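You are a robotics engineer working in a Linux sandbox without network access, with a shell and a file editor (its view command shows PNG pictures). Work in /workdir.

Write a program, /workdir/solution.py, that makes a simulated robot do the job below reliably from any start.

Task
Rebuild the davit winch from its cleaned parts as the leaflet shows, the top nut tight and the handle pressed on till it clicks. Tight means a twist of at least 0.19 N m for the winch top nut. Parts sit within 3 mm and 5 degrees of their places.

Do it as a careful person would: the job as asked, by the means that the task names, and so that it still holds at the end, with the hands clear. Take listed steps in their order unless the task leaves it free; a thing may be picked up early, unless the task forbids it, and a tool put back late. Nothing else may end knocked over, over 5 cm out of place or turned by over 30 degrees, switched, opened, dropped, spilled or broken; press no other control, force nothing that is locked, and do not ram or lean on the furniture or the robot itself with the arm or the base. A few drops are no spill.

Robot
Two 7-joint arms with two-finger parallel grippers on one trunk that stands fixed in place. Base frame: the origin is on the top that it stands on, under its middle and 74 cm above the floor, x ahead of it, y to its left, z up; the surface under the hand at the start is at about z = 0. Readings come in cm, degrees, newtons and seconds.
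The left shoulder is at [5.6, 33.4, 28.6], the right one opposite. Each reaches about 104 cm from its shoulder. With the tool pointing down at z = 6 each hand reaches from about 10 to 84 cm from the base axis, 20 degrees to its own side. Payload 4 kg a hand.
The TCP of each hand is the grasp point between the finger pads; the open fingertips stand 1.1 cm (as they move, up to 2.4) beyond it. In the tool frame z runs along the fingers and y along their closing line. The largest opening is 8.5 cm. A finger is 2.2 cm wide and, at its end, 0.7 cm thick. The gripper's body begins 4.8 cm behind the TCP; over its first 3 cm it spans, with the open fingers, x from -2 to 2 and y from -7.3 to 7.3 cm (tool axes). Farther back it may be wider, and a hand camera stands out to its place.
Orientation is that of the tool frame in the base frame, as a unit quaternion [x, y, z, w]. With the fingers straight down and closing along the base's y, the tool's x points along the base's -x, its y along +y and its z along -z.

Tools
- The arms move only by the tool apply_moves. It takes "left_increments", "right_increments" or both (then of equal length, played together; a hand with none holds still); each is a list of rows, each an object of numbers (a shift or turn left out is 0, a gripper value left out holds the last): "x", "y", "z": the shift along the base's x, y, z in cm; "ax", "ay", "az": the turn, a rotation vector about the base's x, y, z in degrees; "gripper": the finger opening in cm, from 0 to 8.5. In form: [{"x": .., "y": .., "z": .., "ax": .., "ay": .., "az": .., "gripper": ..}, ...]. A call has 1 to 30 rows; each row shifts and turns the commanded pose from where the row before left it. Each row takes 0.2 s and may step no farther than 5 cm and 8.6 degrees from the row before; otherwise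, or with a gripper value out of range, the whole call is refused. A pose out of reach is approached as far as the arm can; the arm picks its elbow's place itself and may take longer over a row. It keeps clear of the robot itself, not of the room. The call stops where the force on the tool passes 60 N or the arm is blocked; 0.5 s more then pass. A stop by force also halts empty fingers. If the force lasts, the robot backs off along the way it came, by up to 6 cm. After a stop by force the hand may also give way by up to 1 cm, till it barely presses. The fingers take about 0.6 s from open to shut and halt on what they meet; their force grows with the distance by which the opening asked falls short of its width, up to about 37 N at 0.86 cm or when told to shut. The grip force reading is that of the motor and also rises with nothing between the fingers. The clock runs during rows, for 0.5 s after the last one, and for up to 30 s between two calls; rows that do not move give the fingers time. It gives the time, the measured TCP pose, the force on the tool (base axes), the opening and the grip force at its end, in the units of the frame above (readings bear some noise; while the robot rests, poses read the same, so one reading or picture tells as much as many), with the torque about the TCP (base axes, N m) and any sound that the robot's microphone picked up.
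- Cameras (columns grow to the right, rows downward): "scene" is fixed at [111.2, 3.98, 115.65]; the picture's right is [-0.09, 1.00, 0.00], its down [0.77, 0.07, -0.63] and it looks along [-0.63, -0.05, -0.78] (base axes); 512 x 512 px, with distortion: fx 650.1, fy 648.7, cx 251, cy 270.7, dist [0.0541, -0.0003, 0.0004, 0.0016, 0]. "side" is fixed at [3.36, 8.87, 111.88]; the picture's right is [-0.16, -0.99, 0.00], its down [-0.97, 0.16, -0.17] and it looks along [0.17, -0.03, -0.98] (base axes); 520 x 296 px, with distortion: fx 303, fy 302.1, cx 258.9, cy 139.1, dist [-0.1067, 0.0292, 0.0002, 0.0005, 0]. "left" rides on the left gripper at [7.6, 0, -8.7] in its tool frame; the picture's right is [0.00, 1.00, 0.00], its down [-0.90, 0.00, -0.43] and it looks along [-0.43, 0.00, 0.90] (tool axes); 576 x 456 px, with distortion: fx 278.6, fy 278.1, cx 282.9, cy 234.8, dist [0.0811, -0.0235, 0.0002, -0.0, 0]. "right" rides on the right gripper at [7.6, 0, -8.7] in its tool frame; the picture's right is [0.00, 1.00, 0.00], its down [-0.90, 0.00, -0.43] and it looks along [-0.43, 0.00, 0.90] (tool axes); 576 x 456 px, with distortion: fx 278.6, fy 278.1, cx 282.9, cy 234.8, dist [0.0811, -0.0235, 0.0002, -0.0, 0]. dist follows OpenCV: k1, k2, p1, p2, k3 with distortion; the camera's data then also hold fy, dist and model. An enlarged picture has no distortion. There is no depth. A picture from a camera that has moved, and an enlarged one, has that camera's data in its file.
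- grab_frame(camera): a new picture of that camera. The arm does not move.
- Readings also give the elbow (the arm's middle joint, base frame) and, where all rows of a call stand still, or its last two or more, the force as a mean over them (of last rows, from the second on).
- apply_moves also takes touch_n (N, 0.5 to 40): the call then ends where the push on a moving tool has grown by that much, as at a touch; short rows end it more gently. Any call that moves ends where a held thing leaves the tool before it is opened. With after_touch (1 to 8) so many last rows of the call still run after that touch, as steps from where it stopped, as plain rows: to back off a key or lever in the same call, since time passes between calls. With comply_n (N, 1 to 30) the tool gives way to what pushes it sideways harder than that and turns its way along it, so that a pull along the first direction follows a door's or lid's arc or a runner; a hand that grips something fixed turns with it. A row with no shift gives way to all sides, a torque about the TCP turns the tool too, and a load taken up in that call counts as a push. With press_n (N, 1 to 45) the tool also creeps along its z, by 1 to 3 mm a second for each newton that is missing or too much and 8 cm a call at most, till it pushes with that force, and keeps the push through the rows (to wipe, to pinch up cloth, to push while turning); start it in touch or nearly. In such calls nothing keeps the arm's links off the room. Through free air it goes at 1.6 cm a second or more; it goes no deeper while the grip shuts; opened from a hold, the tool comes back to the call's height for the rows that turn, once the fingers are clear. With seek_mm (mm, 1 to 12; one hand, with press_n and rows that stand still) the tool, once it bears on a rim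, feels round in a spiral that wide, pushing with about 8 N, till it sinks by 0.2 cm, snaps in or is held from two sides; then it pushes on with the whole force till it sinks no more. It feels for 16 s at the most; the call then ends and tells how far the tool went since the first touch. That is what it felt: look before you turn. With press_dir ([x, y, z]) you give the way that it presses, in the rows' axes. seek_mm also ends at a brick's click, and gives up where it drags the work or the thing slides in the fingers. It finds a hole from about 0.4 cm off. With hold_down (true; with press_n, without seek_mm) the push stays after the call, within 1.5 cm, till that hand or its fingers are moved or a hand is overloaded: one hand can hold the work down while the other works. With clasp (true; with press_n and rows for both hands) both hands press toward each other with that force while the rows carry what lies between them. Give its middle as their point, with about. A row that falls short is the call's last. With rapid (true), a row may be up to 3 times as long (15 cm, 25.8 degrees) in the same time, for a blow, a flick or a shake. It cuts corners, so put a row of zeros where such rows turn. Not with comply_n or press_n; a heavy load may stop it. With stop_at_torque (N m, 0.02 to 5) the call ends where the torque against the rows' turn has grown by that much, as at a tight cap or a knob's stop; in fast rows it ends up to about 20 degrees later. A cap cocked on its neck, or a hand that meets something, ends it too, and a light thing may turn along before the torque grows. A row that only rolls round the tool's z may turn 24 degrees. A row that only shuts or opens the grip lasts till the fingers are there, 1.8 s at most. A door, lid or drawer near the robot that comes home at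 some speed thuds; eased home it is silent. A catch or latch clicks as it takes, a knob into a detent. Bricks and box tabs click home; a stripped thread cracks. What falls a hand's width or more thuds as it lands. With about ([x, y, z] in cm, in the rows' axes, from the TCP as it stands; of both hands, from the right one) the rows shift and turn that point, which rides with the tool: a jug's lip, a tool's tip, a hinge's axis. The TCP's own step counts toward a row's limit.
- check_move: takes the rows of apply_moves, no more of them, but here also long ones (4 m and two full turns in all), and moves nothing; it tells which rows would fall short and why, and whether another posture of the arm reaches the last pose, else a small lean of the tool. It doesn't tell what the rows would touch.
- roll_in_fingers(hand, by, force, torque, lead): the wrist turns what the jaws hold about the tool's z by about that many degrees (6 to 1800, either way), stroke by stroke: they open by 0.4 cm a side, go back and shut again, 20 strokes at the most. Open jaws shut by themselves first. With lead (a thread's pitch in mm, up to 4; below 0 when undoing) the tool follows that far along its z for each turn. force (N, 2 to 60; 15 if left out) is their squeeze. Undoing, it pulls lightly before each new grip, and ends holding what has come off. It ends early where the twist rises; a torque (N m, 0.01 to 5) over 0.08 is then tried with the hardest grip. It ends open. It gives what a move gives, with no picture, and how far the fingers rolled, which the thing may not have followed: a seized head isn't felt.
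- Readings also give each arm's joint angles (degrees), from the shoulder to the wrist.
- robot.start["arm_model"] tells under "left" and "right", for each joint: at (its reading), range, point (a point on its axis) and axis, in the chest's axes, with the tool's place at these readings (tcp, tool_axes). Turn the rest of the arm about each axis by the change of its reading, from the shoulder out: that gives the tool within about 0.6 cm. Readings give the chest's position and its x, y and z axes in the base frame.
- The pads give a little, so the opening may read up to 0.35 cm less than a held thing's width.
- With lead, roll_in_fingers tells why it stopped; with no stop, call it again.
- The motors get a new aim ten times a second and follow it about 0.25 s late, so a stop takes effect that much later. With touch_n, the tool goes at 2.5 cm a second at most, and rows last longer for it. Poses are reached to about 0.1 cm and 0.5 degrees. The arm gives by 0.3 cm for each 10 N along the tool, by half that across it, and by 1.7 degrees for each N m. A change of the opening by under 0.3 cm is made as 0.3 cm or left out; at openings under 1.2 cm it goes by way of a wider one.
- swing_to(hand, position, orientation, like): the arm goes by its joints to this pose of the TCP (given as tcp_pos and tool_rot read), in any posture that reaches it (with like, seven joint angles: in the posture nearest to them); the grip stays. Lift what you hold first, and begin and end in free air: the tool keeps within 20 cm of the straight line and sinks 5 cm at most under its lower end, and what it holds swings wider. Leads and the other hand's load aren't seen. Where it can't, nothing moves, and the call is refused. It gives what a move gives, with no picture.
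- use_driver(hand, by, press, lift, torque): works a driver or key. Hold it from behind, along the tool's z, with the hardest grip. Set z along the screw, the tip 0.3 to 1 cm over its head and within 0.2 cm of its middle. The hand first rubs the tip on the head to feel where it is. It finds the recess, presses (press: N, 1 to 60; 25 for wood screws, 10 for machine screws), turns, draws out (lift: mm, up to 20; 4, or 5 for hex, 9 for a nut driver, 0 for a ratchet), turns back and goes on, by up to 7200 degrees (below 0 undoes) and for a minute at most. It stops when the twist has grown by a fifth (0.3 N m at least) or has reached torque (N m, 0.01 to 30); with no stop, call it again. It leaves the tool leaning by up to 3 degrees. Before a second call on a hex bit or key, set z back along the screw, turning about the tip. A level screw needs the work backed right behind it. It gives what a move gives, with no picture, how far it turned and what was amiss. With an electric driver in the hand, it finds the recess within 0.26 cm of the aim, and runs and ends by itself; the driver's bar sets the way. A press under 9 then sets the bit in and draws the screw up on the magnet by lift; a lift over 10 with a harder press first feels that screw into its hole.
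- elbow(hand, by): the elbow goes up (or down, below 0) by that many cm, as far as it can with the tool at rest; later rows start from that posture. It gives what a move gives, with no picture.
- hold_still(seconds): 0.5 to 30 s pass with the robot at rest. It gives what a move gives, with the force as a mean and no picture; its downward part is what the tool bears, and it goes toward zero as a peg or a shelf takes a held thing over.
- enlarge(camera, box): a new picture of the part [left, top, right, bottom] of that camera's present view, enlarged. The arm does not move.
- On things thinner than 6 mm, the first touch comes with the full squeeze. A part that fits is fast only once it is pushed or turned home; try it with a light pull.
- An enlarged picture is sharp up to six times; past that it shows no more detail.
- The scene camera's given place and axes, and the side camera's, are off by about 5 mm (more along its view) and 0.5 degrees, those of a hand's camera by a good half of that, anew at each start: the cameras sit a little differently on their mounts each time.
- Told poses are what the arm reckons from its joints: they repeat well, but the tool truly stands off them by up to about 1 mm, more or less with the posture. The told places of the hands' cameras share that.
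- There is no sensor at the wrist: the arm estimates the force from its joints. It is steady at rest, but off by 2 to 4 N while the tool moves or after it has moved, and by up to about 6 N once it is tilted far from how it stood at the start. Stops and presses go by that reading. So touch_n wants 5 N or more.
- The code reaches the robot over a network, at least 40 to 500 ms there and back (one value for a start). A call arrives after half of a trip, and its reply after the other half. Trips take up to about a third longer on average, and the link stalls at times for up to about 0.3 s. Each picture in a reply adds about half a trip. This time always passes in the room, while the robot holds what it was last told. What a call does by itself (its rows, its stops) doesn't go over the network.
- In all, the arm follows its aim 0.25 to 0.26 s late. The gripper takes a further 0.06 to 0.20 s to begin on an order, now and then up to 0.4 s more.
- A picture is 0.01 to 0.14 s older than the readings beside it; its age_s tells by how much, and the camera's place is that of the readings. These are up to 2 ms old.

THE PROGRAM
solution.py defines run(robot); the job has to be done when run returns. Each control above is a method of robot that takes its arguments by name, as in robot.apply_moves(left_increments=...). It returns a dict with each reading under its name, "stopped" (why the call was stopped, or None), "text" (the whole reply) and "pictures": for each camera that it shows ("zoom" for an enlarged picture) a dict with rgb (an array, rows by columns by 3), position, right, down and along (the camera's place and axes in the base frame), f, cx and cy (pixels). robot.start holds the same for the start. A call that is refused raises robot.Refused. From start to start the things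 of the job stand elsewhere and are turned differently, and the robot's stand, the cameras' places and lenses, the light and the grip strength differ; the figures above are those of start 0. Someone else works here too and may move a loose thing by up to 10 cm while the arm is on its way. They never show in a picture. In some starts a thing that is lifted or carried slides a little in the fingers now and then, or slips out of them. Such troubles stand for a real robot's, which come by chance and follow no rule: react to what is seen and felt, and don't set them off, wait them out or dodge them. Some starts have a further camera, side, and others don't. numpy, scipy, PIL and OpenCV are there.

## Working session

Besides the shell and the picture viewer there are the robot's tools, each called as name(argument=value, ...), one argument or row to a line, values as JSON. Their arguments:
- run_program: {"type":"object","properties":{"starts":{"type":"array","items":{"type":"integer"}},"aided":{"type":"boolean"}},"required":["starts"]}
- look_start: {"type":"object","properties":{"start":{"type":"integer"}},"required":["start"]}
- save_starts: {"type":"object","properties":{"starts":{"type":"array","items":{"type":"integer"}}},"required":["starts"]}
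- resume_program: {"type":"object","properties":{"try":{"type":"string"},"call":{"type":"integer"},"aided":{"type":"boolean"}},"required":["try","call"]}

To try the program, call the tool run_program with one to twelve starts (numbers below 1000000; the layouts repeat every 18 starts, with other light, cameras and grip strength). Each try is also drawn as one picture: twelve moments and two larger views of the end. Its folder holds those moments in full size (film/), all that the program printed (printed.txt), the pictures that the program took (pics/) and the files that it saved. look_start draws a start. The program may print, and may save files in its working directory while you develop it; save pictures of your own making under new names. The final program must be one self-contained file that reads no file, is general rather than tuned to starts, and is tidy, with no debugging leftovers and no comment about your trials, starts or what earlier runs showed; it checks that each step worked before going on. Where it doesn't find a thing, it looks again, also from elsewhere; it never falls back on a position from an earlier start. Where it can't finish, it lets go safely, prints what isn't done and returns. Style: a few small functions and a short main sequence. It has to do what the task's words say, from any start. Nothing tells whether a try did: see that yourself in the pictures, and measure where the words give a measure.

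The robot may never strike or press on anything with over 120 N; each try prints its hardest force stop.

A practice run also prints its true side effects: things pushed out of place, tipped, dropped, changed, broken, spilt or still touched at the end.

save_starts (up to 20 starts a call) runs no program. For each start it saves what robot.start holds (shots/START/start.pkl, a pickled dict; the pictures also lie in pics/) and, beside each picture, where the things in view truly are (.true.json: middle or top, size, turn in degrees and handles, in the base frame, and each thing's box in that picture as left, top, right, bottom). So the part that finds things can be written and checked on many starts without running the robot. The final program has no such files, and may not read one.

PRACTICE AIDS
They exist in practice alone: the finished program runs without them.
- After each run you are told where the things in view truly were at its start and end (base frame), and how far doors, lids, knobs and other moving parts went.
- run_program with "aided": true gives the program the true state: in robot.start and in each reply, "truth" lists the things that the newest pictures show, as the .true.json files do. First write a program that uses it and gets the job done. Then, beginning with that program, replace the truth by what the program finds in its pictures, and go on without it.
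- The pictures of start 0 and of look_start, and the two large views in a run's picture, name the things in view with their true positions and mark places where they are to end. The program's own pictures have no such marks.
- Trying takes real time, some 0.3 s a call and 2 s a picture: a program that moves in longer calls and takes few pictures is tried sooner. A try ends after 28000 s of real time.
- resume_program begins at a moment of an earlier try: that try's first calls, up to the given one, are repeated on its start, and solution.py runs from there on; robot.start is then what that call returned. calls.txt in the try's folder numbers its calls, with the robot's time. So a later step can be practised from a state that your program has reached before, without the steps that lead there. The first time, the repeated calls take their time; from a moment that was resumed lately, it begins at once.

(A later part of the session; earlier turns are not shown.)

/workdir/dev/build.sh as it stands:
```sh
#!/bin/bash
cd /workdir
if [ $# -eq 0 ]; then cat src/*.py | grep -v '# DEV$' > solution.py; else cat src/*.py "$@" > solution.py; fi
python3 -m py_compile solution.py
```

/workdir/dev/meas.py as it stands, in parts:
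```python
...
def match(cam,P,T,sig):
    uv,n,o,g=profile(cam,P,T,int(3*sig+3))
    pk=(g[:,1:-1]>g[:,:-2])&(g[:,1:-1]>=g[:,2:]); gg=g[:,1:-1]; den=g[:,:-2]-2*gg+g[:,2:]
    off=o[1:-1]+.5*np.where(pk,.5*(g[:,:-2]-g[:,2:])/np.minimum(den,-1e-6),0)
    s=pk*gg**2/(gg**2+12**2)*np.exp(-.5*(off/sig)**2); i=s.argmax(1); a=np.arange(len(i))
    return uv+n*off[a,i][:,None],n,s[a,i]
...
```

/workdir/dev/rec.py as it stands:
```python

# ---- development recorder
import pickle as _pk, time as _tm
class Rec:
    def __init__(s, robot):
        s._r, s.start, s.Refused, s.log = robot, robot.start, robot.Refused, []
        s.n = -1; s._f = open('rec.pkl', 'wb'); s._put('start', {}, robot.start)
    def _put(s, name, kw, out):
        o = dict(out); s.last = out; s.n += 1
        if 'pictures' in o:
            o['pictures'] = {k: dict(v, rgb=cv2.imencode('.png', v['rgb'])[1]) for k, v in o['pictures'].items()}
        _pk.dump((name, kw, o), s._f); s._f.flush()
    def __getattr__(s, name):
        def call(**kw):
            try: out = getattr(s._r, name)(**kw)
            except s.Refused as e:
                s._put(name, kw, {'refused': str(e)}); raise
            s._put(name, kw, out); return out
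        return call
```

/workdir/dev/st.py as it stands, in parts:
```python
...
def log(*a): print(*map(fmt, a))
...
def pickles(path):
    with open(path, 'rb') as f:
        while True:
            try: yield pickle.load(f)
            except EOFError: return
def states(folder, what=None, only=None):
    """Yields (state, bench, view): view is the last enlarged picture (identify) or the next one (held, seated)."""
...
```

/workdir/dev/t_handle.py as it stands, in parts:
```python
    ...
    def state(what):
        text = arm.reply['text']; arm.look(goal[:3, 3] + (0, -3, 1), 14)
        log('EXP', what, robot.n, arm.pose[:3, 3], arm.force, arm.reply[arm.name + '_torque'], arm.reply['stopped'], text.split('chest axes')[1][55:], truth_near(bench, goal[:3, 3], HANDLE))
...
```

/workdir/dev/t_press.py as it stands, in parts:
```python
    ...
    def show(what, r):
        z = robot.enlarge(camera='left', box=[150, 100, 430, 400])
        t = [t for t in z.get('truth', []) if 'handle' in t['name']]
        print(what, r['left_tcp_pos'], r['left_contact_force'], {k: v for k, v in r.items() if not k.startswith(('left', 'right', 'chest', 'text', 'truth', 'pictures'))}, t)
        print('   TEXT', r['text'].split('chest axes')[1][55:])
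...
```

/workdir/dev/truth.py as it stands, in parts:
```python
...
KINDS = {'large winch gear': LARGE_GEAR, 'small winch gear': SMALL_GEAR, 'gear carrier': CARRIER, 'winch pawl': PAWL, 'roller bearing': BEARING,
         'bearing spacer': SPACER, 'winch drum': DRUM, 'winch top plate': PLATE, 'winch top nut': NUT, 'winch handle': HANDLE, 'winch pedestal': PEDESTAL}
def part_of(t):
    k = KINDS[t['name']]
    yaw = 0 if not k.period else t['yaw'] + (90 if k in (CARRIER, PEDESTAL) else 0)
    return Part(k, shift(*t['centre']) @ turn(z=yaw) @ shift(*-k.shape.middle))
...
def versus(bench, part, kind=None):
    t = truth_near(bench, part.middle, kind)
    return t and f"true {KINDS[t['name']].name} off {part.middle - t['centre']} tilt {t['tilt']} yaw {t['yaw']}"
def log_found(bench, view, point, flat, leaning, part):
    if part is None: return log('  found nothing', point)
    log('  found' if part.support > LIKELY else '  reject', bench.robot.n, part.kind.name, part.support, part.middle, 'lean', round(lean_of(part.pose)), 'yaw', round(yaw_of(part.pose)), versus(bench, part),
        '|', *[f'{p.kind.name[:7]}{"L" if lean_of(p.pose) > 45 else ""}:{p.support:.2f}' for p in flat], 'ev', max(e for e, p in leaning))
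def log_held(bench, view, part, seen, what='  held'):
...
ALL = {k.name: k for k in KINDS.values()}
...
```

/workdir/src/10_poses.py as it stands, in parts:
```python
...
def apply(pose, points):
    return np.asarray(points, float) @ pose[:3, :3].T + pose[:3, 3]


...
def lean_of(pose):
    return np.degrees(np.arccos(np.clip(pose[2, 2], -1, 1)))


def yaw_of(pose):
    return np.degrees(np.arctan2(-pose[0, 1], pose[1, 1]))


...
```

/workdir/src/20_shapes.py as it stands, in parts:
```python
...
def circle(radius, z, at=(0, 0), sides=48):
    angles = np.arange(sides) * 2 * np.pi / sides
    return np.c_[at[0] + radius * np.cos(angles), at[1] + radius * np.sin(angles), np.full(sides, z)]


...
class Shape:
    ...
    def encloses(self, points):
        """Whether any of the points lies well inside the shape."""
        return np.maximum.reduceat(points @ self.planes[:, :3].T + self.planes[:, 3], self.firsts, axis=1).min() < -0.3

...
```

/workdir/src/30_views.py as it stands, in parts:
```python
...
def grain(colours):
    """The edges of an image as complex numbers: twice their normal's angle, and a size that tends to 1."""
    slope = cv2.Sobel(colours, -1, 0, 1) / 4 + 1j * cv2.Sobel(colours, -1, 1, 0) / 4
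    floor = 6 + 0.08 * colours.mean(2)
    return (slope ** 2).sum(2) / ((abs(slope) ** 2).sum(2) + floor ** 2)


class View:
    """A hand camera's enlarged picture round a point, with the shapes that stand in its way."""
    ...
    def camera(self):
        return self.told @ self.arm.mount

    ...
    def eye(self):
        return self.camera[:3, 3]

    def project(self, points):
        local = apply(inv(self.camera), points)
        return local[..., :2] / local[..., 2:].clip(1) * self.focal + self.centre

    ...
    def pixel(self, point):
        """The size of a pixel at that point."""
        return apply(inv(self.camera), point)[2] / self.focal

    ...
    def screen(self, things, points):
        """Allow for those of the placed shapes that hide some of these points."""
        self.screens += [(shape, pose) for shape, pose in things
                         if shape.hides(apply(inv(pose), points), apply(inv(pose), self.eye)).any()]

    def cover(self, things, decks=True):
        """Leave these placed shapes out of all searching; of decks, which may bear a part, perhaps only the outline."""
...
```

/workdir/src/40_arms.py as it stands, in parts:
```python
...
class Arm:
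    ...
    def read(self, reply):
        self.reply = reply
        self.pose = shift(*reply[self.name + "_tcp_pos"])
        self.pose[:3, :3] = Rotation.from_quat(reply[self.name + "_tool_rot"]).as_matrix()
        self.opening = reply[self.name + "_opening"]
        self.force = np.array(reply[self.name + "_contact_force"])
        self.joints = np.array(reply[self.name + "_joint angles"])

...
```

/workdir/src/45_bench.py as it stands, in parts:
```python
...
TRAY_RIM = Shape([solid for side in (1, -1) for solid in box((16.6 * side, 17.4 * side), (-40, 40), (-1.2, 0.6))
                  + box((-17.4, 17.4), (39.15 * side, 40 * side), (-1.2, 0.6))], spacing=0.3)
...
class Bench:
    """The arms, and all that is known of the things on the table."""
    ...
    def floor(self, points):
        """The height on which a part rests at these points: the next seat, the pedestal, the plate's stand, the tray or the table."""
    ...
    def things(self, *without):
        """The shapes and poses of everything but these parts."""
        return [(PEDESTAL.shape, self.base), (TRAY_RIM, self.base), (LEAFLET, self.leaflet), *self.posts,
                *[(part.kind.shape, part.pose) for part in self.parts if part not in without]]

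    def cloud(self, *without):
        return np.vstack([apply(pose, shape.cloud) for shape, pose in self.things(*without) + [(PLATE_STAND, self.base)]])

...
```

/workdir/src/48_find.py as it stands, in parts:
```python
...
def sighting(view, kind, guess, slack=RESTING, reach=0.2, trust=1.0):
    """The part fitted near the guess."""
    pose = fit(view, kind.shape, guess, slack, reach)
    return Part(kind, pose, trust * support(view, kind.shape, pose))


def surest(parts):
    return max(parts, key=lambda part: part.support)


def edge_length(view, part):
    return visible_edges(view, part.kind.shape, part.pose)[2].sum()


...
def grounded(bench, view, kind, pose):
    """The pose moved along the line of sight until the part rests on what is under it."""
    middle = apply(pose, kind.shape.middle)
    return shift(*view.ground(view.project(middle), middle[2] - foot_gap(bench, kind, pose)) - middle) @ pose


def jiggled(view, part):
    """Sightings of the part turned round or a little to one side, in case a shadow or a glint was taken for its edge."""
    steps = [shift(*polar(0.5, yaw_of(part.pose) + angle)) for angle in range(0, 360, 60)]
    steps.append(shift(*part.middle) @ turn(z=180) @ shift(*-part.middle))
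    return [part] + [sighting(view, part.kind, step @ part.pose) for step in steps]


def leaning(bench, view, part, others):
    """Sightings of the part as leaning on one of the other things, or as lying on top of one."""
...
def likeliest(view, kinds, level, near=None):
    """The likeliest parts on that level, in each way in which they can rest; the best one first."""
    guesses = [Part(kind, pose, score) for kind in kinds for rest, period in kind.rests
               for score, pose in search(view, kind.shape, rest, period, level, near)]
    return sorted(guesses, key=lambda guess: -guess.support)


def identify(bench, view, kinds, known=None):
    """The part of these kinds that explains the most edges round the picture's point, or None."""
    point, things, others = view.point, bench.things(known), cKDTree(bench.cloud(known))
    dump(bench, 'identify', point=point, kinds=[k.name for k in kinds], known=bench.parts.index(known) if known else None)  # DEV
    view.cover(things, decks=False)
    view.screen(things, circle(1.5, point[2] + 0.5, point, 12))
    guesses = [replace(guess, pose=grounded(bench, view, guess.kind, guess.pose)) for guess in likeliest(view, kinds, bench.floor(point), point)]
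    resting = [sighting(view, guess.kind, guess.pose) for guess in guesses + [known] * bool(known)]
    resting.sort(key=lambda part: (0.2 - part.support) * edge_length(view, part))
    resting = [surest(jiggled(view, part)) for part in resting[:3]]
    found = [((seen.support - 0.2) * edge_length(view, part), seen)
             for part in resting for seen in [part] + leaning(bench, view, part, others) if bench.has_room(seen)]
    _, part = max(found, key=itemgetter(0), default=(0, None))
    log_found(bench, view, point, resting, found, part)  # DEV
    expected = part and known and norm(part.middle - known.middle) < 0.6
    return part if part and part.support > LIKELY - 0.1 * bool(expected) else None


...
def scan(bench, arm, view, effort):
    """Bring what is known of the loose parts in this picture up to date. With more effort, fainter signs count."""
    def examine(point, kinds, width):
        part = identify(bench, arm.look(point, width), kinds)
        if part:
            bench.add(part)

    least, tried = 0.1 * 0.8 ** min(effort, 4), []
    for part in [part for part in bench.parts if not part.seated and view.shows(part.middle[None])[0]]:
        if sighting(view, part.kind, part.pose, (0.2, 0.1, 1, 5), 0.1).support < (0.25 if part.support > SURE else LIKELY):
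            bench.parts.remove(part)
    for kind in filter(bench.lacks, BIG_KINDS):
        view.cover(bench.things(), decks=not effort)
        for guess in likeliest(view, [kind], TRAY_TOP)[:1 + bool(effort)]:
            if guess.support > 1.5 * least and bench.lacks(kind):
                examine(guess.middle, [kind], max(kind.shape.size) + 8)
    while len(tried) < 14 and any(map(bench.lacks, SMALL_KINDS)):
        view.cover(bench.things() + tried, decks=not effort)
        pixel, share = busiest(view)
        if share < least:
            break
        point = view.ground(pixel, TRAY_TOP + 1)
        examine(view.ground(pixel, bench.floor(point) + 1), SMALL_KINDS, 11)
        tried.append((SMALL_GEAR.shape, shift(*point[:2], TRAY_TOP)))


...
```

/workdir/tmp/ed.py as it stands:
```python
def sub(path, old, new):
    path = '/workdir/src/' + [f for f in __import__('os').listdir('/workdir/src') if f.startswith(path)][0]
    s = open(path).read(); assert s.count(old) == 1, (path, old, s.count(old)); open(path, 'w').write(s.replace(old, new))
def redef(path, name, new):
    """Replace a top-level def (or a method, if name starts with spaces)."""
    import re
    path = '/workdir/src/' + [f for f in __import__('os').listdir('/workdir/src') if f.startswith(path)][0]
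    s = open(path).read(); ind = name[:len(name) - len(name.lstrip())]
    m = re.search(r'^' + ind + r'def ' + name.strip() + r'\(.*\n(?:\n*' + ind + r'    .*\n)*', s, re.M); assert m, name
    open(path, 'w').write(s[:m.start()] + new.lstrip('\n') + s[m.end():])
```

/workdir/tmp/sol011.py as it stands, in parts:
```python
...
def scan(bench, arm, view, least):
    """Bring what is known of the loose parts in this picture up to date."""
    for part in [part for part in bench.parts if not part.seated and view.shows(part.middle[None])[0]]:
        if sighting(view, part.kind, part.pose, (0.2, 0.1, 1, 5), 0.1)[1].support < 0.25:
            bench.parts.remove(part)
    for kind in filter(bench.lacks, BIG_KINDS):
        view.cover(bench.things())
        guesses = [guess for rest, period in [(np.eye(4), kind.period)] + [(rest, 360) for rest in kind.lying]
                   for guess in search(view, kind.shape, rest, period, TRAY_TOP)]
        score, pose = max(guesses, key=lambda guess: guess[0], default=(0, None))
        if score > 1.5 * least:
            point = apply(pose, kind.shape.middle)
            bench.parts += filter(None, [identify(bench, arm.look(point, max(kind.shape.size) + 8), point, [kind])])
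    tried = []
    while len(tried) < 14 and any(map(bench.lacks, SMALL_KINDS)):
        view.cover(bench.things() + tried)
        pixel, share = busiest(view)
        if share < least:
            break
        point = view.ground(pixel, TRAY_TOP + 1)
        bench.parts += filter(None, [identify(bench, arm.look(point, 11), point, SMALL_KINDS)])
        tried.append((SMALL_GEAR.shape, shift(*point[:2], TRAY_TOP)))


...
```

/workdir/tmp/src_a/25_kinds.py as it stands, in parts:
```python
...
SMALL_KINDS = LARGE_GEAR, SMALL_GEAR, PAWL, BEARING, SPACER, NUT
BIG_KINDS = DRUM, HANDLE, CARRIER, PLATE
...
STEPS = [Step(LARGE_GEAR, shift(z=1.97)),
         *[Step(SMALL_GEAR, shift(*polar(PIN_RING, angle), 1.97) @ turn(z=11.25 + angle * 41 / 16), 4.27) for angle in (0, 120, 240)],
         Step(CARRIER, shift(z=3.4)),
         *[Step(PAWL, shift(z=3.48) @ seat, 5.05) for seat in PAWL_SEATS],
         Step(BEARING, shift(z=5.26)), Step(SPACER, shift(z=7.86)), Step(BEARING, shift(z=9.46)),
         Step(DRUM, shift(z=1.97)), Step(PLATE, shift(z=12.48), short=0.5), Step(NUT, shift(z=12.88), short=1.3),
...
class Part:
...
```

View /workdir/tmp/a.png

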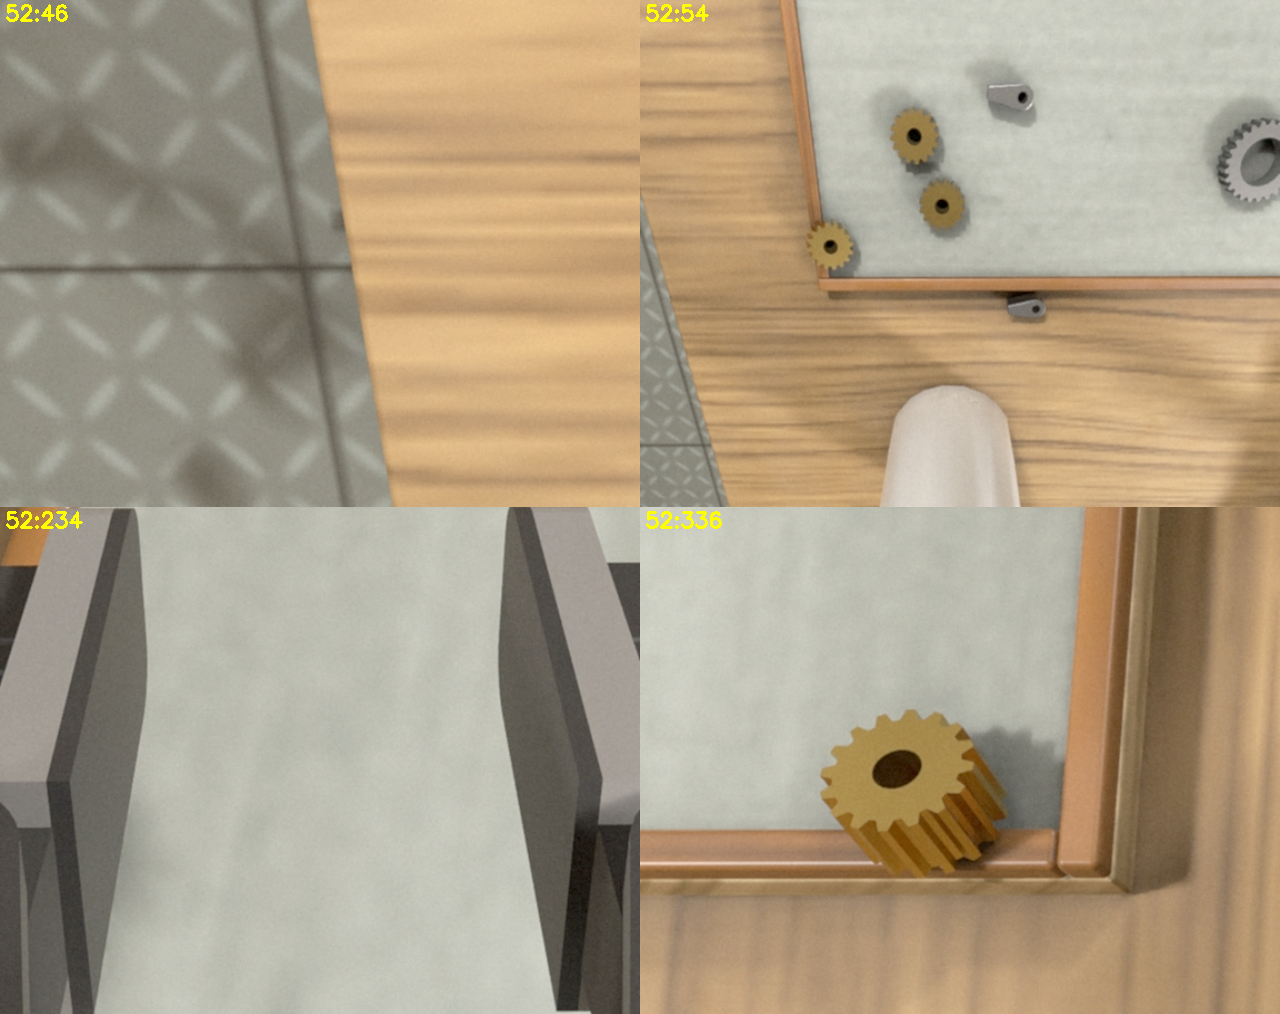

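```bash
cd /workdir && cat dev/st.py dev/off.py; cat > tmp/x5.py <<'E'
# ortho mosaic of wide views at z=0, in the pedestal frame
exec(open('/workdir/dev/st.py').read())
ims=[]
for r in sys.argv[1:]:
    d=f'/workdir/runs/{r}'
    s0=next(pickles(d+'/state.pkl')); base=s0['base']
    xs,ys=np.arange(45,-60,-.2),np.arange(70,-70,-.2)
    G=np.stack(np.meshgrid(xs,ys,indexing='ij'),2); P=apply(base,np.dstack([G,np.full(G.shape[:2],-1.2)]))
    acc=np.zeros((*G.shape[:2],3)); w=np.zeros(G.shape[:2])
    for n,(name,kw,o) in enumerate(pickles(d+'/rec.pkl')):
        if name!='enlarge' or kw['box'][2]-kw['box'][0]<270: continue
        p=o['pictures']['zoom']
        if p['position'][2]<35: continue
        im=cv2.imdecode(p['rgb'],1); L=(P-p['position'])@np.array([p['right'],p['down'],p['along']]).T
        u=(L[...,:2]/L[...,2:].clip(1)*p['f']+(p['cx'],p['cy'])).astype(np.float32)
        ok=(u>0).all(2)&(u<np.array(im.shape[1::-1])-1).all(2)&(w==0)
        acc[ok]=cv2.remap(im,u,None,1)[ok]; w[ok]=1
    im=acc.astype(np.uint8)[...,::-1].copy()
    for y in 48,-48: j=int((70-y)/.2); im[::4,j]=(0,0,255)
    im[int((45+44)/.2),::4]=(0,0,255)
    ims.append(im); print(r,base[:3,3],yaw_of(base))
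cv2.imwrite('/workdir/tmp/a.png',np.vstack([np.hstack(ims[i:i+2]) for i in range(0,len(ims),2)]))
E
OMP_NUM_THREADS=1 python3 tmp/x5.py 022_start52 022_start55 019_start49 019_start48
```

```text
# offline: rebuild bench and view for each dumped state
exec(open('/workdir/dev/off.py').read()); exec(open('/workdir/dev/truth.py').read())
def log(*a): print(*map(fmt, a))
def dump(*a, **k): pass
def pickles(path):
    with open(path, 'rb') as f:
        while True:
            try: yield pickle.load(f)
            except EOFError: return
def states(folder, what=None, only=None):
    """Yields (state, bench, view): view is the last enlarged picture (identify) or the next one (held, seated)."""
    calls = list(pickles(f'/workdir/runs/{folder}/rec.pkl'))
    start = calls[0][2]
    for p in start['pictures'].values(): p['rgb'] = cv2.imdecode(p['rgb'], 1)
    for s in pickles(f'/workdir/runs/{folder}/state.pkl'):
        if what and s['what'] != what or only and s['n'] not in only: continue
        robot = types.SimpleNamespace(start=start, n=s['n']); bench = Bench(robot); bench.base = s['base']
        bench.parts = [Part(ALL[n], p, q, d) for n, p, q, d in s['parts']]
        bench.leaflet = s['leaflet'][0]
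        n = s['n']; bench.step = STEPS[s.get('step', min(14, sum(p.seated for p in bench.parts)))]
        if s['what'] == 'held' and 'step' not in s: n = next(i for i in range(n + 1, len(calls)) if calls[i][0] == 'enlarge')
        else: n = next(i for i in range(n, 0, -1) if calls[i][0] == 'enlarge')
        last = next(c[2] for c in calls[n::-1] if 'left_tcp_pos' in c[2])
        for a, m in zip(bench.arms, s['mounts']): a.read(last); a.mount = m
        bench.arm = bench.arms[s['arm'] == 'right']; robot.last = o = calls[n][2]; robot.n = n
        pic = dict(o['pictures']['zoom']); pic['rgb'] = cv2.imdecode(pic['rgb'], 1)
        view = View(bench.arms[calls[n][1]['camera'] == 'right'], pic, s['point'] if 'point' in s else bench.parts[s['index']].middle if 'index' in s else (30, 0, 1)); view.rgb = pic['rgb']
        yield s, bench, view
# offline harness: load the sources and a recording
import glob, pickle, sys, time, types
exec(''.join(open(f).read() for f in sorted(glob.glob('/workdir/src/*.py'))))
def stream(path):
    out = []
    with open(path, 'rb') as f:
        while True:
            try: name, kw, o = pickle.load(f)
            except EOFError: return out
            for p in o.get('pictures', {}).values(): p['rgb'] = cv2.imdecode(p['rgb'], 1)
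            out.append((name, kw, o))
def load(folder):
    log = stream(glob.glob(f'/workdir/runs/{folder}*/rec.pkl')[0])
    robot = types.SimpleNamespace(start=log[0][2])
    arms = {n: Arm(robot, n) for n in ('left', 'right')}
    views = []
    for i, (name, kw, o) in enumerate(log):
        if 'left_tcp_pos' in o:
            for a in arms.values(): a.read(o)
        if name == 'enlarge' and 'pictures' in o and kw['camera'] in arms:
            v = View(arms[kw['camera']], o['pictures']['zoom']); v.rgb = o['pictures']['zoom']['rgb']; v.truth = o.get('truth', []); v.n = i
            views.append(v)
    return log, arms, views
def draw(view, items, scale=1, crop=None):
    im = cv2.resize(view.rgb, None, fx=scale, fy=scale, interpolation=cv2.INTER_CUBIC)
    for shape, pose, *label in items:
        p = visible_edges(view, shape, pose)[0]
        if not len(p): continue
        px = (view.project(apply(pose, p)) + .5) * scale - .5
        for u, v in px: cv2.circle(im, (int(round(u)), int(round(v))), 0, (0, 255, 0), -1)
        if label: cv2.putText(im, label[0], (int(px[:, 0].min()), int(px[:, 1].min()) - 2), 0, .4, (255, 255, 0), 1)
    return im
def sheet(ims, cols, out='/workdir/tmp/a.png', rot=False):
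    h, w = max(i.shape[0] for i in ims), max(i.shape[1] for i in ims)
    S = np.zeros((h * -(-len(ims) // cols), w * cols, 3), np.uint8)
    for k, i in enumerate(ims): S[k // cols * h:k // cols * h + i.shape[0], k % cols * w:k % cols * w + i.shape[1]] = i
    cv2.imwrite(out, S[..., ::-1])
np.set_printoptions(precision=3, suppress=True, linewidth=170)
022_start52 [35.6   1.39  1.2 ] -0.05954953951329677
022_start55 [35.69  6.42  1.2 ] 0.28963537046693283
019_start49 [30.57 -3.62  1.2 ] -0.04256607819389897
019_start48 [35.49  1.37  1.2 ] -0.2048278249035758
```

View /workdir/tmp/a.png

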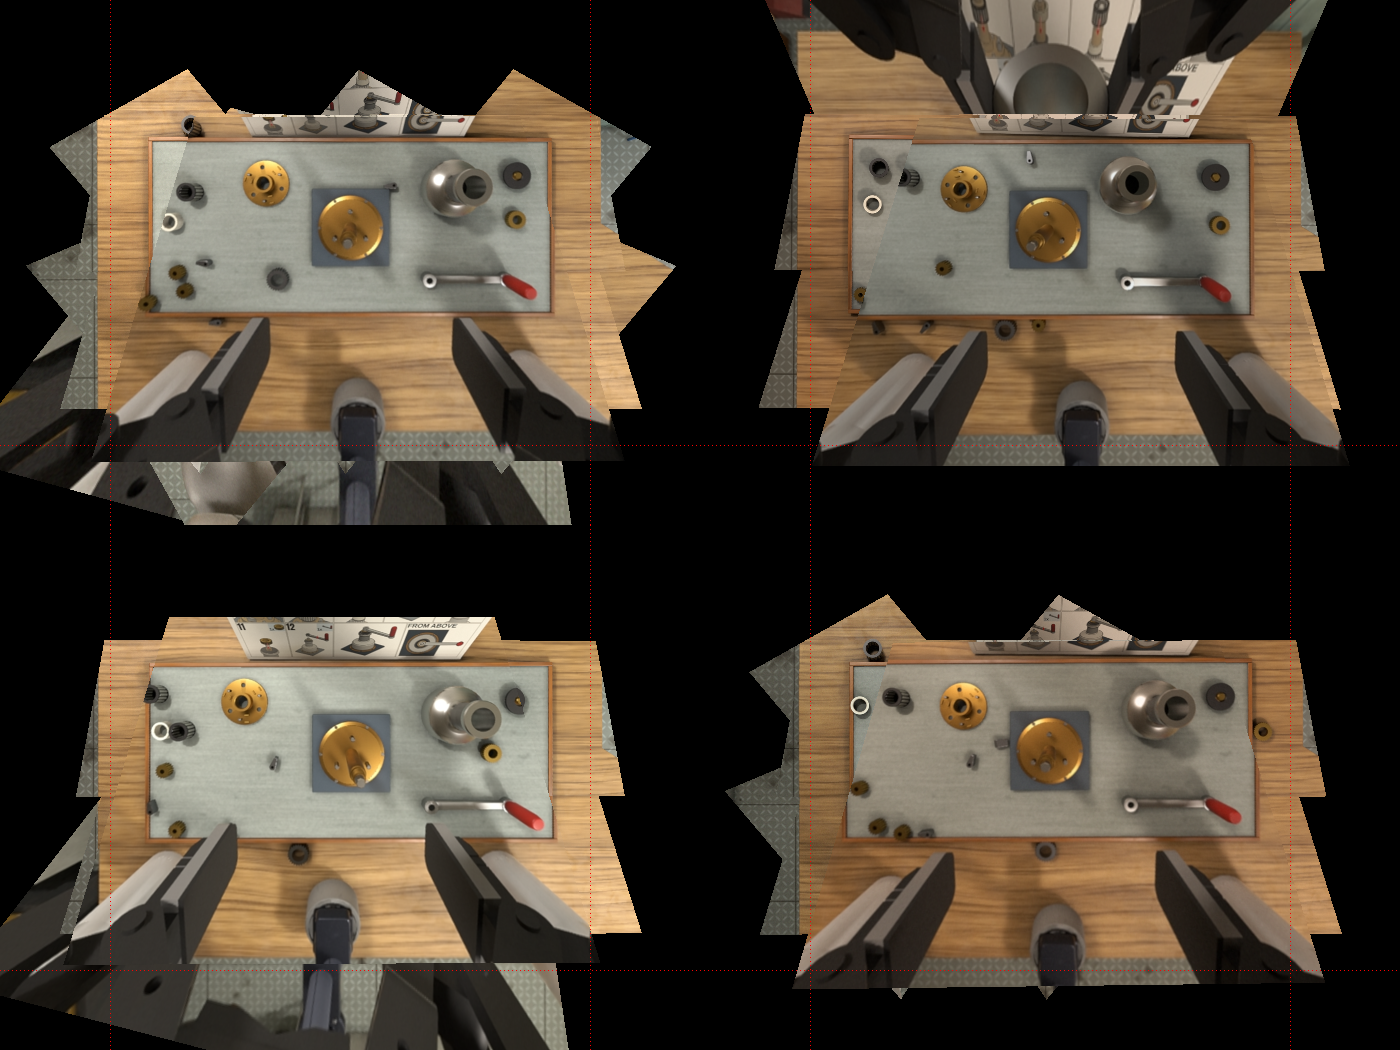

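```bash
cd /workdir && cat > tmp/e1.py <<'E'
exec(open('/workdir/tmp/ed.py').read())
redef('30', '    ground', '''
    def ground(self, pixels, z):
        """The points at that height which these pixels show."""
        rays = (pixels - self.centre) / self.focal @ self.camera[:3, :2].T + self.camera[:3, 2]
        return self.eye + rays * (z - self.eye[2]) / rays[..., 2:].clip(None, -0.1)
''')
redef('45', '    has_room', '''
    def is_open(self, points):
        """Which of these points are over the table and not under the leaflet."""
        table, leaflet = apply(inv(self.base), points), apply(inv(self.leaflet), points)
        return (table[..., 0] > -40.5) & (abs(table[..., 1]) < 49.4) & ((leaflet[..., 0] < -2) | (abs(leaflet[..., 1]) > 22))

    def has_room(self, part):
        """Whether the part can be there: in the open, not in the robot and not through the tray's rim."""
        return (self.is_open(part.middle) and not any(shape.encloses(apply(inv(pose), [part.middle])) for shape, pose in self.posts)
                and not part.kind.shape.encloses(apply(inv(part.pose) @ self.base, TRAY_RIM.cloud)))
''')
E
python3 tmp/e1.py; cat > tmp/x6.py <<'E'
# busiest-peak statistics on survey views
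exec(open('/workdir/dev/st.py').read())
def share_map(view, free):
    edges = grain(view.image); edges *= abs(edges) ** 2 * free
    spread = 0.8 / view.pixel(view.point)
    total, real, imaginary = (cv2.GaussianBlur(part, (0, 0), spread) for part in (abs(edges), edges.real, edges.imag))
    return (total - np.hypot(real, imaginary)) * free
def surveys(folder):
    calls = list(pickles(f'/workdir/runs/{folder}/rec.pkl')); start = calls[0][2]
    for p in start['pictures'].values(): p['rgb'] = cv2.imdecode(p['rgb'], 1)
    S = list(pickles(f'/workdir/runs/{folder}/state.pkl'))
    for n, (name, kw, o) in enumerate(calls):
        if name != 'enlarge' or n < 33 or calls[n-1][0] != 'hold_still' or o['pictures']['zoom']['position'][2] < 30 or kw['box'][2]-kw['box'][0] < 230: continue
        s = next((s for s in S if s['n'] >= n), S[-1])
        last = calls[n-1][2]
        if last[kw['camera']+'_grasp_force'] > 10: continue
        robot = types.SimpleNamespace(start=start, n=n, last=o); bench = Bench(robot); bench.base = s['base']; bench.leaflet = s['leaflet'][0]
        bench.parts = [Part(ALL[k], p, q, d) for k, p, q, d in s['parts']]; bench.step = STEPS[s['step']]
        for a, m in zip(bench.arms, s['mounts']): a.read(last); a.mount = m
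        pic = dict(o['pictures']['zoom']); pic['rgb'] = cv2.imdecode(pic['rgb'], 1)
        arm = bench.arm = bench.arms[kw['camera'] == 'right']
        view = View(arm, pic, (30, 0, 1)); view.point = view.ground(view.size / 2, 1.2); view.rgb = pic['rgb']
        yield n, bench, view, o.get('truth', [])
if __name__ == '__main__':
  T = {0: [], 1: []}; F = {0: [], 1: []}
  for d in sorted(sum([glob.glob(f'/workdir/runs/{a}*') for a in sys.argv[1:]], [])):
    for n, bench, view, truth in surveys(d.split('/')[-1]):
        if n > 110: break
        ts = [t for t in truth if t['name'] in KINDS and KINDS[t['name']] in SMALL_KINDS]
        bench.parts = [part_of(t) for t in truth if t['name'] in KINDS and KINDS[t['name']] in BIG_KINDS]
        op = bench.is_open(view.ground(np.dstack(np.meshgrid(*map(np.arange, view.size))), 0.7))
        res = []
        for mode in 0, 1:
            view.cover([t for t in bench.things() if not (mode and t[0] is TRAY_RIM)])
            m = share_map(view, view.free & op); r = int(1.7 / view.pixel(view.point)); row = []
            for t in ts:
                u = view.project(t['centre']).astype(int)
                if (u > 20).all() and (u < view.size - 20).all():
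                    v = m[max(0, u[1]-r):u[1]+r, max(0, u[0]-r):u[0]+r].max(); T[mode].append(v); row.append((t, v))
            for t in ts: cv2.circle(m, tuple(view.project(t['centre']).astype(int).tolist()), 2 * r, 0, -1)
            pk = np.argwhere((m >= cv2.dilate(m, np.ones((r, r)))) & (m > .04))
            F[mode] += [(m[i, j], apply(inv(bench.base), view.ground(np.array([j, i]), 1.2))[:2]) for i, j in pk]
            res.append(row)
        for (t, a), (_, b) in zip(*res):
            if min(a, b) < .11: print(d[-11:], n, t['name'], t['centre'], t['tilt'], f'{a:.3f} {b:.3f}')
  for mode in 0, 1:
    print(mode, len(T[mode]), [int((np.array(T[mode]) < x).sum()) for x in (.1, .08, .064, .05)], 'false', [sum(v > x for v, _ in F[mode]) for x in (.1, .08, .064, .05)])
  import collections
  print(collections.Counter(tuple((p / 3).round() * 3) for v, p in F[1] if v > .08).most_common(25))
E
OMP_NUM_THREADS=1 python3 tmp/x6.py 019 022 2>&1 | sed 's/np.float64//g' | tail -50
```

```text
019_start48 55 winch pawl [20.0, 24.9, 1.9] 0 0.064 0.186
022_start52 54 small winch gear [21.2, 40.2, 2.2] 16 0.082 0.302
0 150 [2, 1, 0, 0] false [np.int64(33), np.int64(59), np.int64(105), np.int64(162)]
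1 150 [0, 0, 0, 0] false [np.int64(152), np.int64(208), np.int64(282), np.int64(367)]
[(((-6.0), (-42.0)), 20), (((15.0), (39.0)), 12), (((-0.0), (-42.0)), 12), (((15.0), (-42.0)), 11), (((-15.0), (-39.0)), 11), (((-6.0), (42.0)), 10), (((3.0), (-42.0)), 10), (((3.0), (42.0)), 9), (((15.0), (-39.0)), 8), (((-9.0), (42.0)), 7), (((-15.0), (39.0)), 7), (((12.0), (-42.0)), 7), (((18.0), (-39.0)), 5), (((-12.0), (15.0)), 5), (((-12.0), (12.0)), 5), (((-18.0), (39.0)), 4), (((-9.0), (-42.0)), 4), (((9.0), (39.0)), 3), (((-3.0), (15.0)), 3), (((18.0), (-36.0)), 3), (((18.0), (30.0)), 3), (((-0.0), (42.0)), 3), (((-3.0), (42.0)), 3), (((21.0), (-15.0)), 3), (((-27.0), (-33.0)), 2)]
```

```bash
cd /workdir && cat > tmp/e1.py <<'E'
exec(open('/workdir/tmp/ed.py').read())
sub('48', '''    least, tried = 0.1 * 0.8 ** min(effort, 4), []
''', '''    def cover(things):
        view.cover(things, decks=not effort)
        view.free &= bench.is_open(view.ground(np.dstack(np.meshgrid(*map(np.arange, view.size))), 0.7))

    least, tried = 0.1 * 0.8 ** min(effort, 4), []
''')
sub('48', '''        view.cover(bench.things(), decks=not effort)
''', '''        cover(bench.things())
''')
sub('48', '''        view.cover(bench.things() + tried, decks=not effort)
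''', '''        cover([thing for thing in bench.things() if thing[0] is not TRAY_RIM] + tried)
''')
E
python3 tmp/e1.py; cat > tmp/x7.py <<'E'
exec(open('/workdir/dev/st.py').read())
for s,bench,view in states('022_start52','identify',[336,349,365]):
    kinds=SMALL_KINDS; known=None
    point, things, others = view.point, bench.things(known), cKDTree(bench.cloud(known))
    view.cover(things, decks=False); view.screen(things, circle(1.5, point[2] + 0.5, point, 12))
    guesses = [replace(guess, pose=grounded(bench, view, guess.kind, guess.pose)) for guess in likeliest(view, kinds, bench.floor(point), point)]
    resting = [sighting(view, guess.kind, guess.pose) for guess in guesses]
    resting.sort(key=lambda part: (0.2 - part.support) * edge_length(view, part))
    print(s['n'], point)
    for p in resting:
        if lean_of(p.pose)<45:
            q=surest(leaning(bench,view,p,others)); r=surest(leaning(bench,view,surest(jiggled(view,p)),others))
            print('  ',resting.index(p),p.kind.name,f'{p.support:.2f}',p.middle,f'{q.support:.2f} {r.support:.2f}')
E
OMP_NUM_THREADS=1 python3 tmp/x7.py
```

```text
336 [20.69 39.82  2.2 ]
   3 pawl 0.19 [22.05 39.66  1.9 ] 0.19 0.19
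   6 pawl 0.15 [20.6  39.71  1.9 ] 0.20 0.15
   9 small gear 0.16 [21.35 39.95  1.9 ] 0.57 0.57
   11 bearing 0.11 [20.76 40.67  1.3 ] 0.16 0.15
   14 top nut 0.13 [21.96 39.93  1.8 ] 0.12 0.12
   15 spacer 0.11 [20.62 40.6   2.  ] 0.17 0.18
   16 small gear 0.09 [22.11 39.16  1.9 ] 0.09 0.15
   17 large gear 0.13 [21.06 40.83  1.9 ] 0.12 0.12
   24 spacer 0.06 [21.43 39.03  2.  ] 0.07 0.09
   26 large gear 0.10 [22.04 39.41  1.9 ] 0.10 0.12
   28 top nut 0.07 [21.25 38.56  1.8 ] 0.07 0.10
349 [20.81 39.64  2.2 ]
   3 pawl 0.19 [22.04 39.65  1.9 ] 0.18 0.18
   7 pawl 0.17 [20.59 39.71  1.9 ] 0.18 0.18
   9 small gear 0.16 [21.34 39.93  1.9 ] 0.58 0.58
   11 bearing 0.14 [19.13 40.55  1.3 ] 0.15 0.15
   12 bearing 0.12 [20.73 40.65  1.3 ] 0.14 0.13
   13 spacer 0.14 [20.6  40.47  2.  ] 0.16 0.15
   14 small gear 0.10 [20.84 39.05  1.9 ] 0.09 0.09
   15 top nut 0.12 [21.94 39.91  1.8 ] 0.13 0.14
   16 top nut 0.11 [20.39 40.57  1.8 ] 0.13 0.12
   18 large gear 0.12 [21.21 40.81  1.9 ] 0.13 0.13
   24 large gear 0.11 [21.79 39.1   1.9 ] 0.11 0.11
   28 spacer 0.06 [21.43 39.02  2.  ] 0.07 0.09
365 [21.03 39.61  2.2 ]
   0 small gear 0.40 [21.14 39.95  1.9 ] 0.67 0.67
   7 pawl 0.16 [20.48 39.9   1.9 ] 0.16 0.16
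   8 pawl 0.15 [21.57 40.38  1.9 ] 0.16 0.19
   9 bearing 0.14 [21.38 40.01  2.5 ] 0.12 0.12
   12 top nut 0.12 [20.78 39.51  1.8 ] 0.14 0.15
   16 top nut 0.11 [20.96 40.46  1.8 ] 0.12 0.12
   17 bearing 0.10 [18.23 39.78  1.3 ] 0.10 0.11
   18 spacer 0.12 [21.18 39.93  2.  ] 0.14 0.14
   19 small gear 0.07 [21.85 39.32  1.9 ] 0.07 0.08
   22 large gear 0.11 [21.64 40.61  1.9 ] 0.12 0.12
   27 spacer 0.09 [18.19 39.94  0.8 ] 0.10 0.11
   29 large gear 0.10 [19.53 40.09  1.9 ] 0.10 0.11
```

```bash
cd /workdir && cat > tmp/e1.py <<'E'
exec(open('/workdir/tmp/ed.py').read())
sub('48', '''    resting = [surest(jiggled(view, part)) for part in resting[:3]]
''', '''    standing = {part.kind: part for part in reversed(resting) if lean_of(part.pose) < 45}
    resting = [surest(jiggled(view, part)) for part in resting[:3]] + [part for part in standing.values() if part not in resting[:3]]
''')
E
python3 tmp/e1.py; cat > tmp/x8.py <<'E'
# rerun identify, print only changes against the run's log
exec(open('/workdir/dev/st.py').read())
import re
def log_found(*a): pass
for r in sys.argv[1:]:
    old={}
    for l in open(f'/workdir/runs/{r}/log.txt'):
        m=re.match(r'\s+(found|reject) (\d+) (.*?) (\d\.\d\d) ',l)
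        if m: old[int(m[2])]=(m[3] if m[1]=='found' else None,float(m[4]))
    t=time.time(); k=0
    for s,b,v in states(r,'identify'):
        if not b.is_open(v.point): continue
        p=identify(b,v,[ALL[k] for k in s['kinds']],b.parts[s['known']] if s['known'] is not None else None); k+=1
        o=old.get(s['n'],(None,0))
        if (p and p.kind.name)!=o[0] or p and abs(p.support-o[1])>.03: print(r[-2:],s['n'],o,'->',p and (p.kind.name,round(p.support,2),round(lean_of(p.pose)),versus(b,p)),flush=True)
    print(r,k,(time.time()-t)/k)
E
(OMP_NUM_THREADS=1 timeout 560 python3 tmp/x8.py 022_start52 022_start60 022_start58 > tmp/o1.txt 2>&1 &  OMP_NUM_THREADS=1 timeout 560 python3 tmp/x8.py 022_start55 022_start51 019_start48 > tmp/o2.txt 2>&1; wait); cat tmp/o1.txt tmp/o2.txt | sed 's/np.float64//g' | cut -c1-200
```

```text
52 336 (None, 0.32) -> ('small gear', (0.57), 16, 'true small gear off [-0.05  0.06  0.09] tilt 16 yaw 85.0')
52 349 (None, 0.3) -> ('small gear', (0.58), 16, 'true small gear off [-0.05  0.05  0.08] tilt 16 yaw 85.0')
```

```bash
cd /workdir && ps aux --sort=-%cpu | head -4 | cut -c1-150; cat > tmp/x9.py <<'E'
exec(open('/workdir/dev/st.py').read())
import cProfile,pstats
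def log_found(*a): pass
S=list(states('022_start52','identify',[48,58,336,162]))
pr=cProfile.Profile(); pr.enable()
for s,b,v in S:
    t=time.time(); identify(b,v,[ALL[k] for k in s['kinds']],b.parts[s['known']] if s['known'] is not None else None); print(s['n'],len(s['kinds']),time.time()-t)
pr.disable(); pstats.Stats(pr).sort_stats('cumtime').print_stats(22)
E
OMP_NUM_THREADS=1 python3 tmp/x9.py | cut -c1-130
```

```text
USER       PID %CPU %MEM    VSZ   RSS TTY      STAT START   TIME COMMAND
root      4279  0.3  0.0      0     0 ?        I    06:44   2:15 [kdamond.0]
root         1  0.3  0.3  66436 13992 ?        S<Ll Jan02   3:26 /process_api --firecracker-init --addr 0.0.0.0:2024 --max-ws-buffer-size 32768 --bloc
48 6 8.035810708999634
58 6 7.236206531524658
162 1 3.020698308944702
336 6 7.844762086868286
         4778646 function calls (4778642 primitive calls) in 26.137 seconds

   Ordered by: cumulative time
   List reduced from 280 to 22 due to restriction <22>

   ncalls  tottime  percall  cumtime  percall filename:lineno(function)
        4    0.011    0.003   26.137    6.534 <string>:967(identify)
      457    0.008    0.000   18.801    0.041 <string>:913(sighting)
      457    1.026    0.002   17.225    0.038 <string>:484(fit)
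       28    0.108    0.004   11.182    0.399 <string>:947(leaning)
     3656    3.119    0.001    8.173    0.002 <string>:445(edges_near)
        4    0.003    0.001    6.085    1.521 <string>:960(likeliest)
       48    0.105    0.002    6.081    0.127 <string>:526(search)
     1424    1.492    0.001    5.613    0.004 <string>:511(edge_scores)
     3474    0.424    0.000    5.447    0.002 <string>:181(edges)
     5588    0.670    0.000    5.408    0.001 <string>:161(hides)
     2050    0.069    0.000    4.065    0.002 <string>:465(visible_edges)
    16764    0.596    0.000    4.051    0.000 <string>:168(<genexpr>)
    11896    3.470    0.000    3.470    0.000 {method 'reduceat' of 'numpy.ufunc' objects}
    14624    0.665    0.000    3.428    0.000 <string>:453(<genexpr>)
       12    0.001    0.000    3.119    0.260 <string>:940(jiggled)
    11009    0.301    0.000    2.796    0.000 <string>:402(sample)
    11050    2.502    0.000    2.502    0.000 {remap}
     9597    0.660    0.000    1.978    0.000 <string>:52(difference)
      457    0.031    0.000    1.566    0.003 <string>:472(support)
    21494    0.217    0.000    1.284    0.000 <string>:48(length)
    19797    0.353    0.000    1.222    0.000 <string>:382(project)
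     2050    0.058    0.000    1.131    0.001 <string>:395(shows)
```

```bash
cd /workdir && dev/build.sh dev/rec.py dev/truth.py && python3 -m pyflakes solution.py | head
```

```text
python3.13: No module named pyflakes
```

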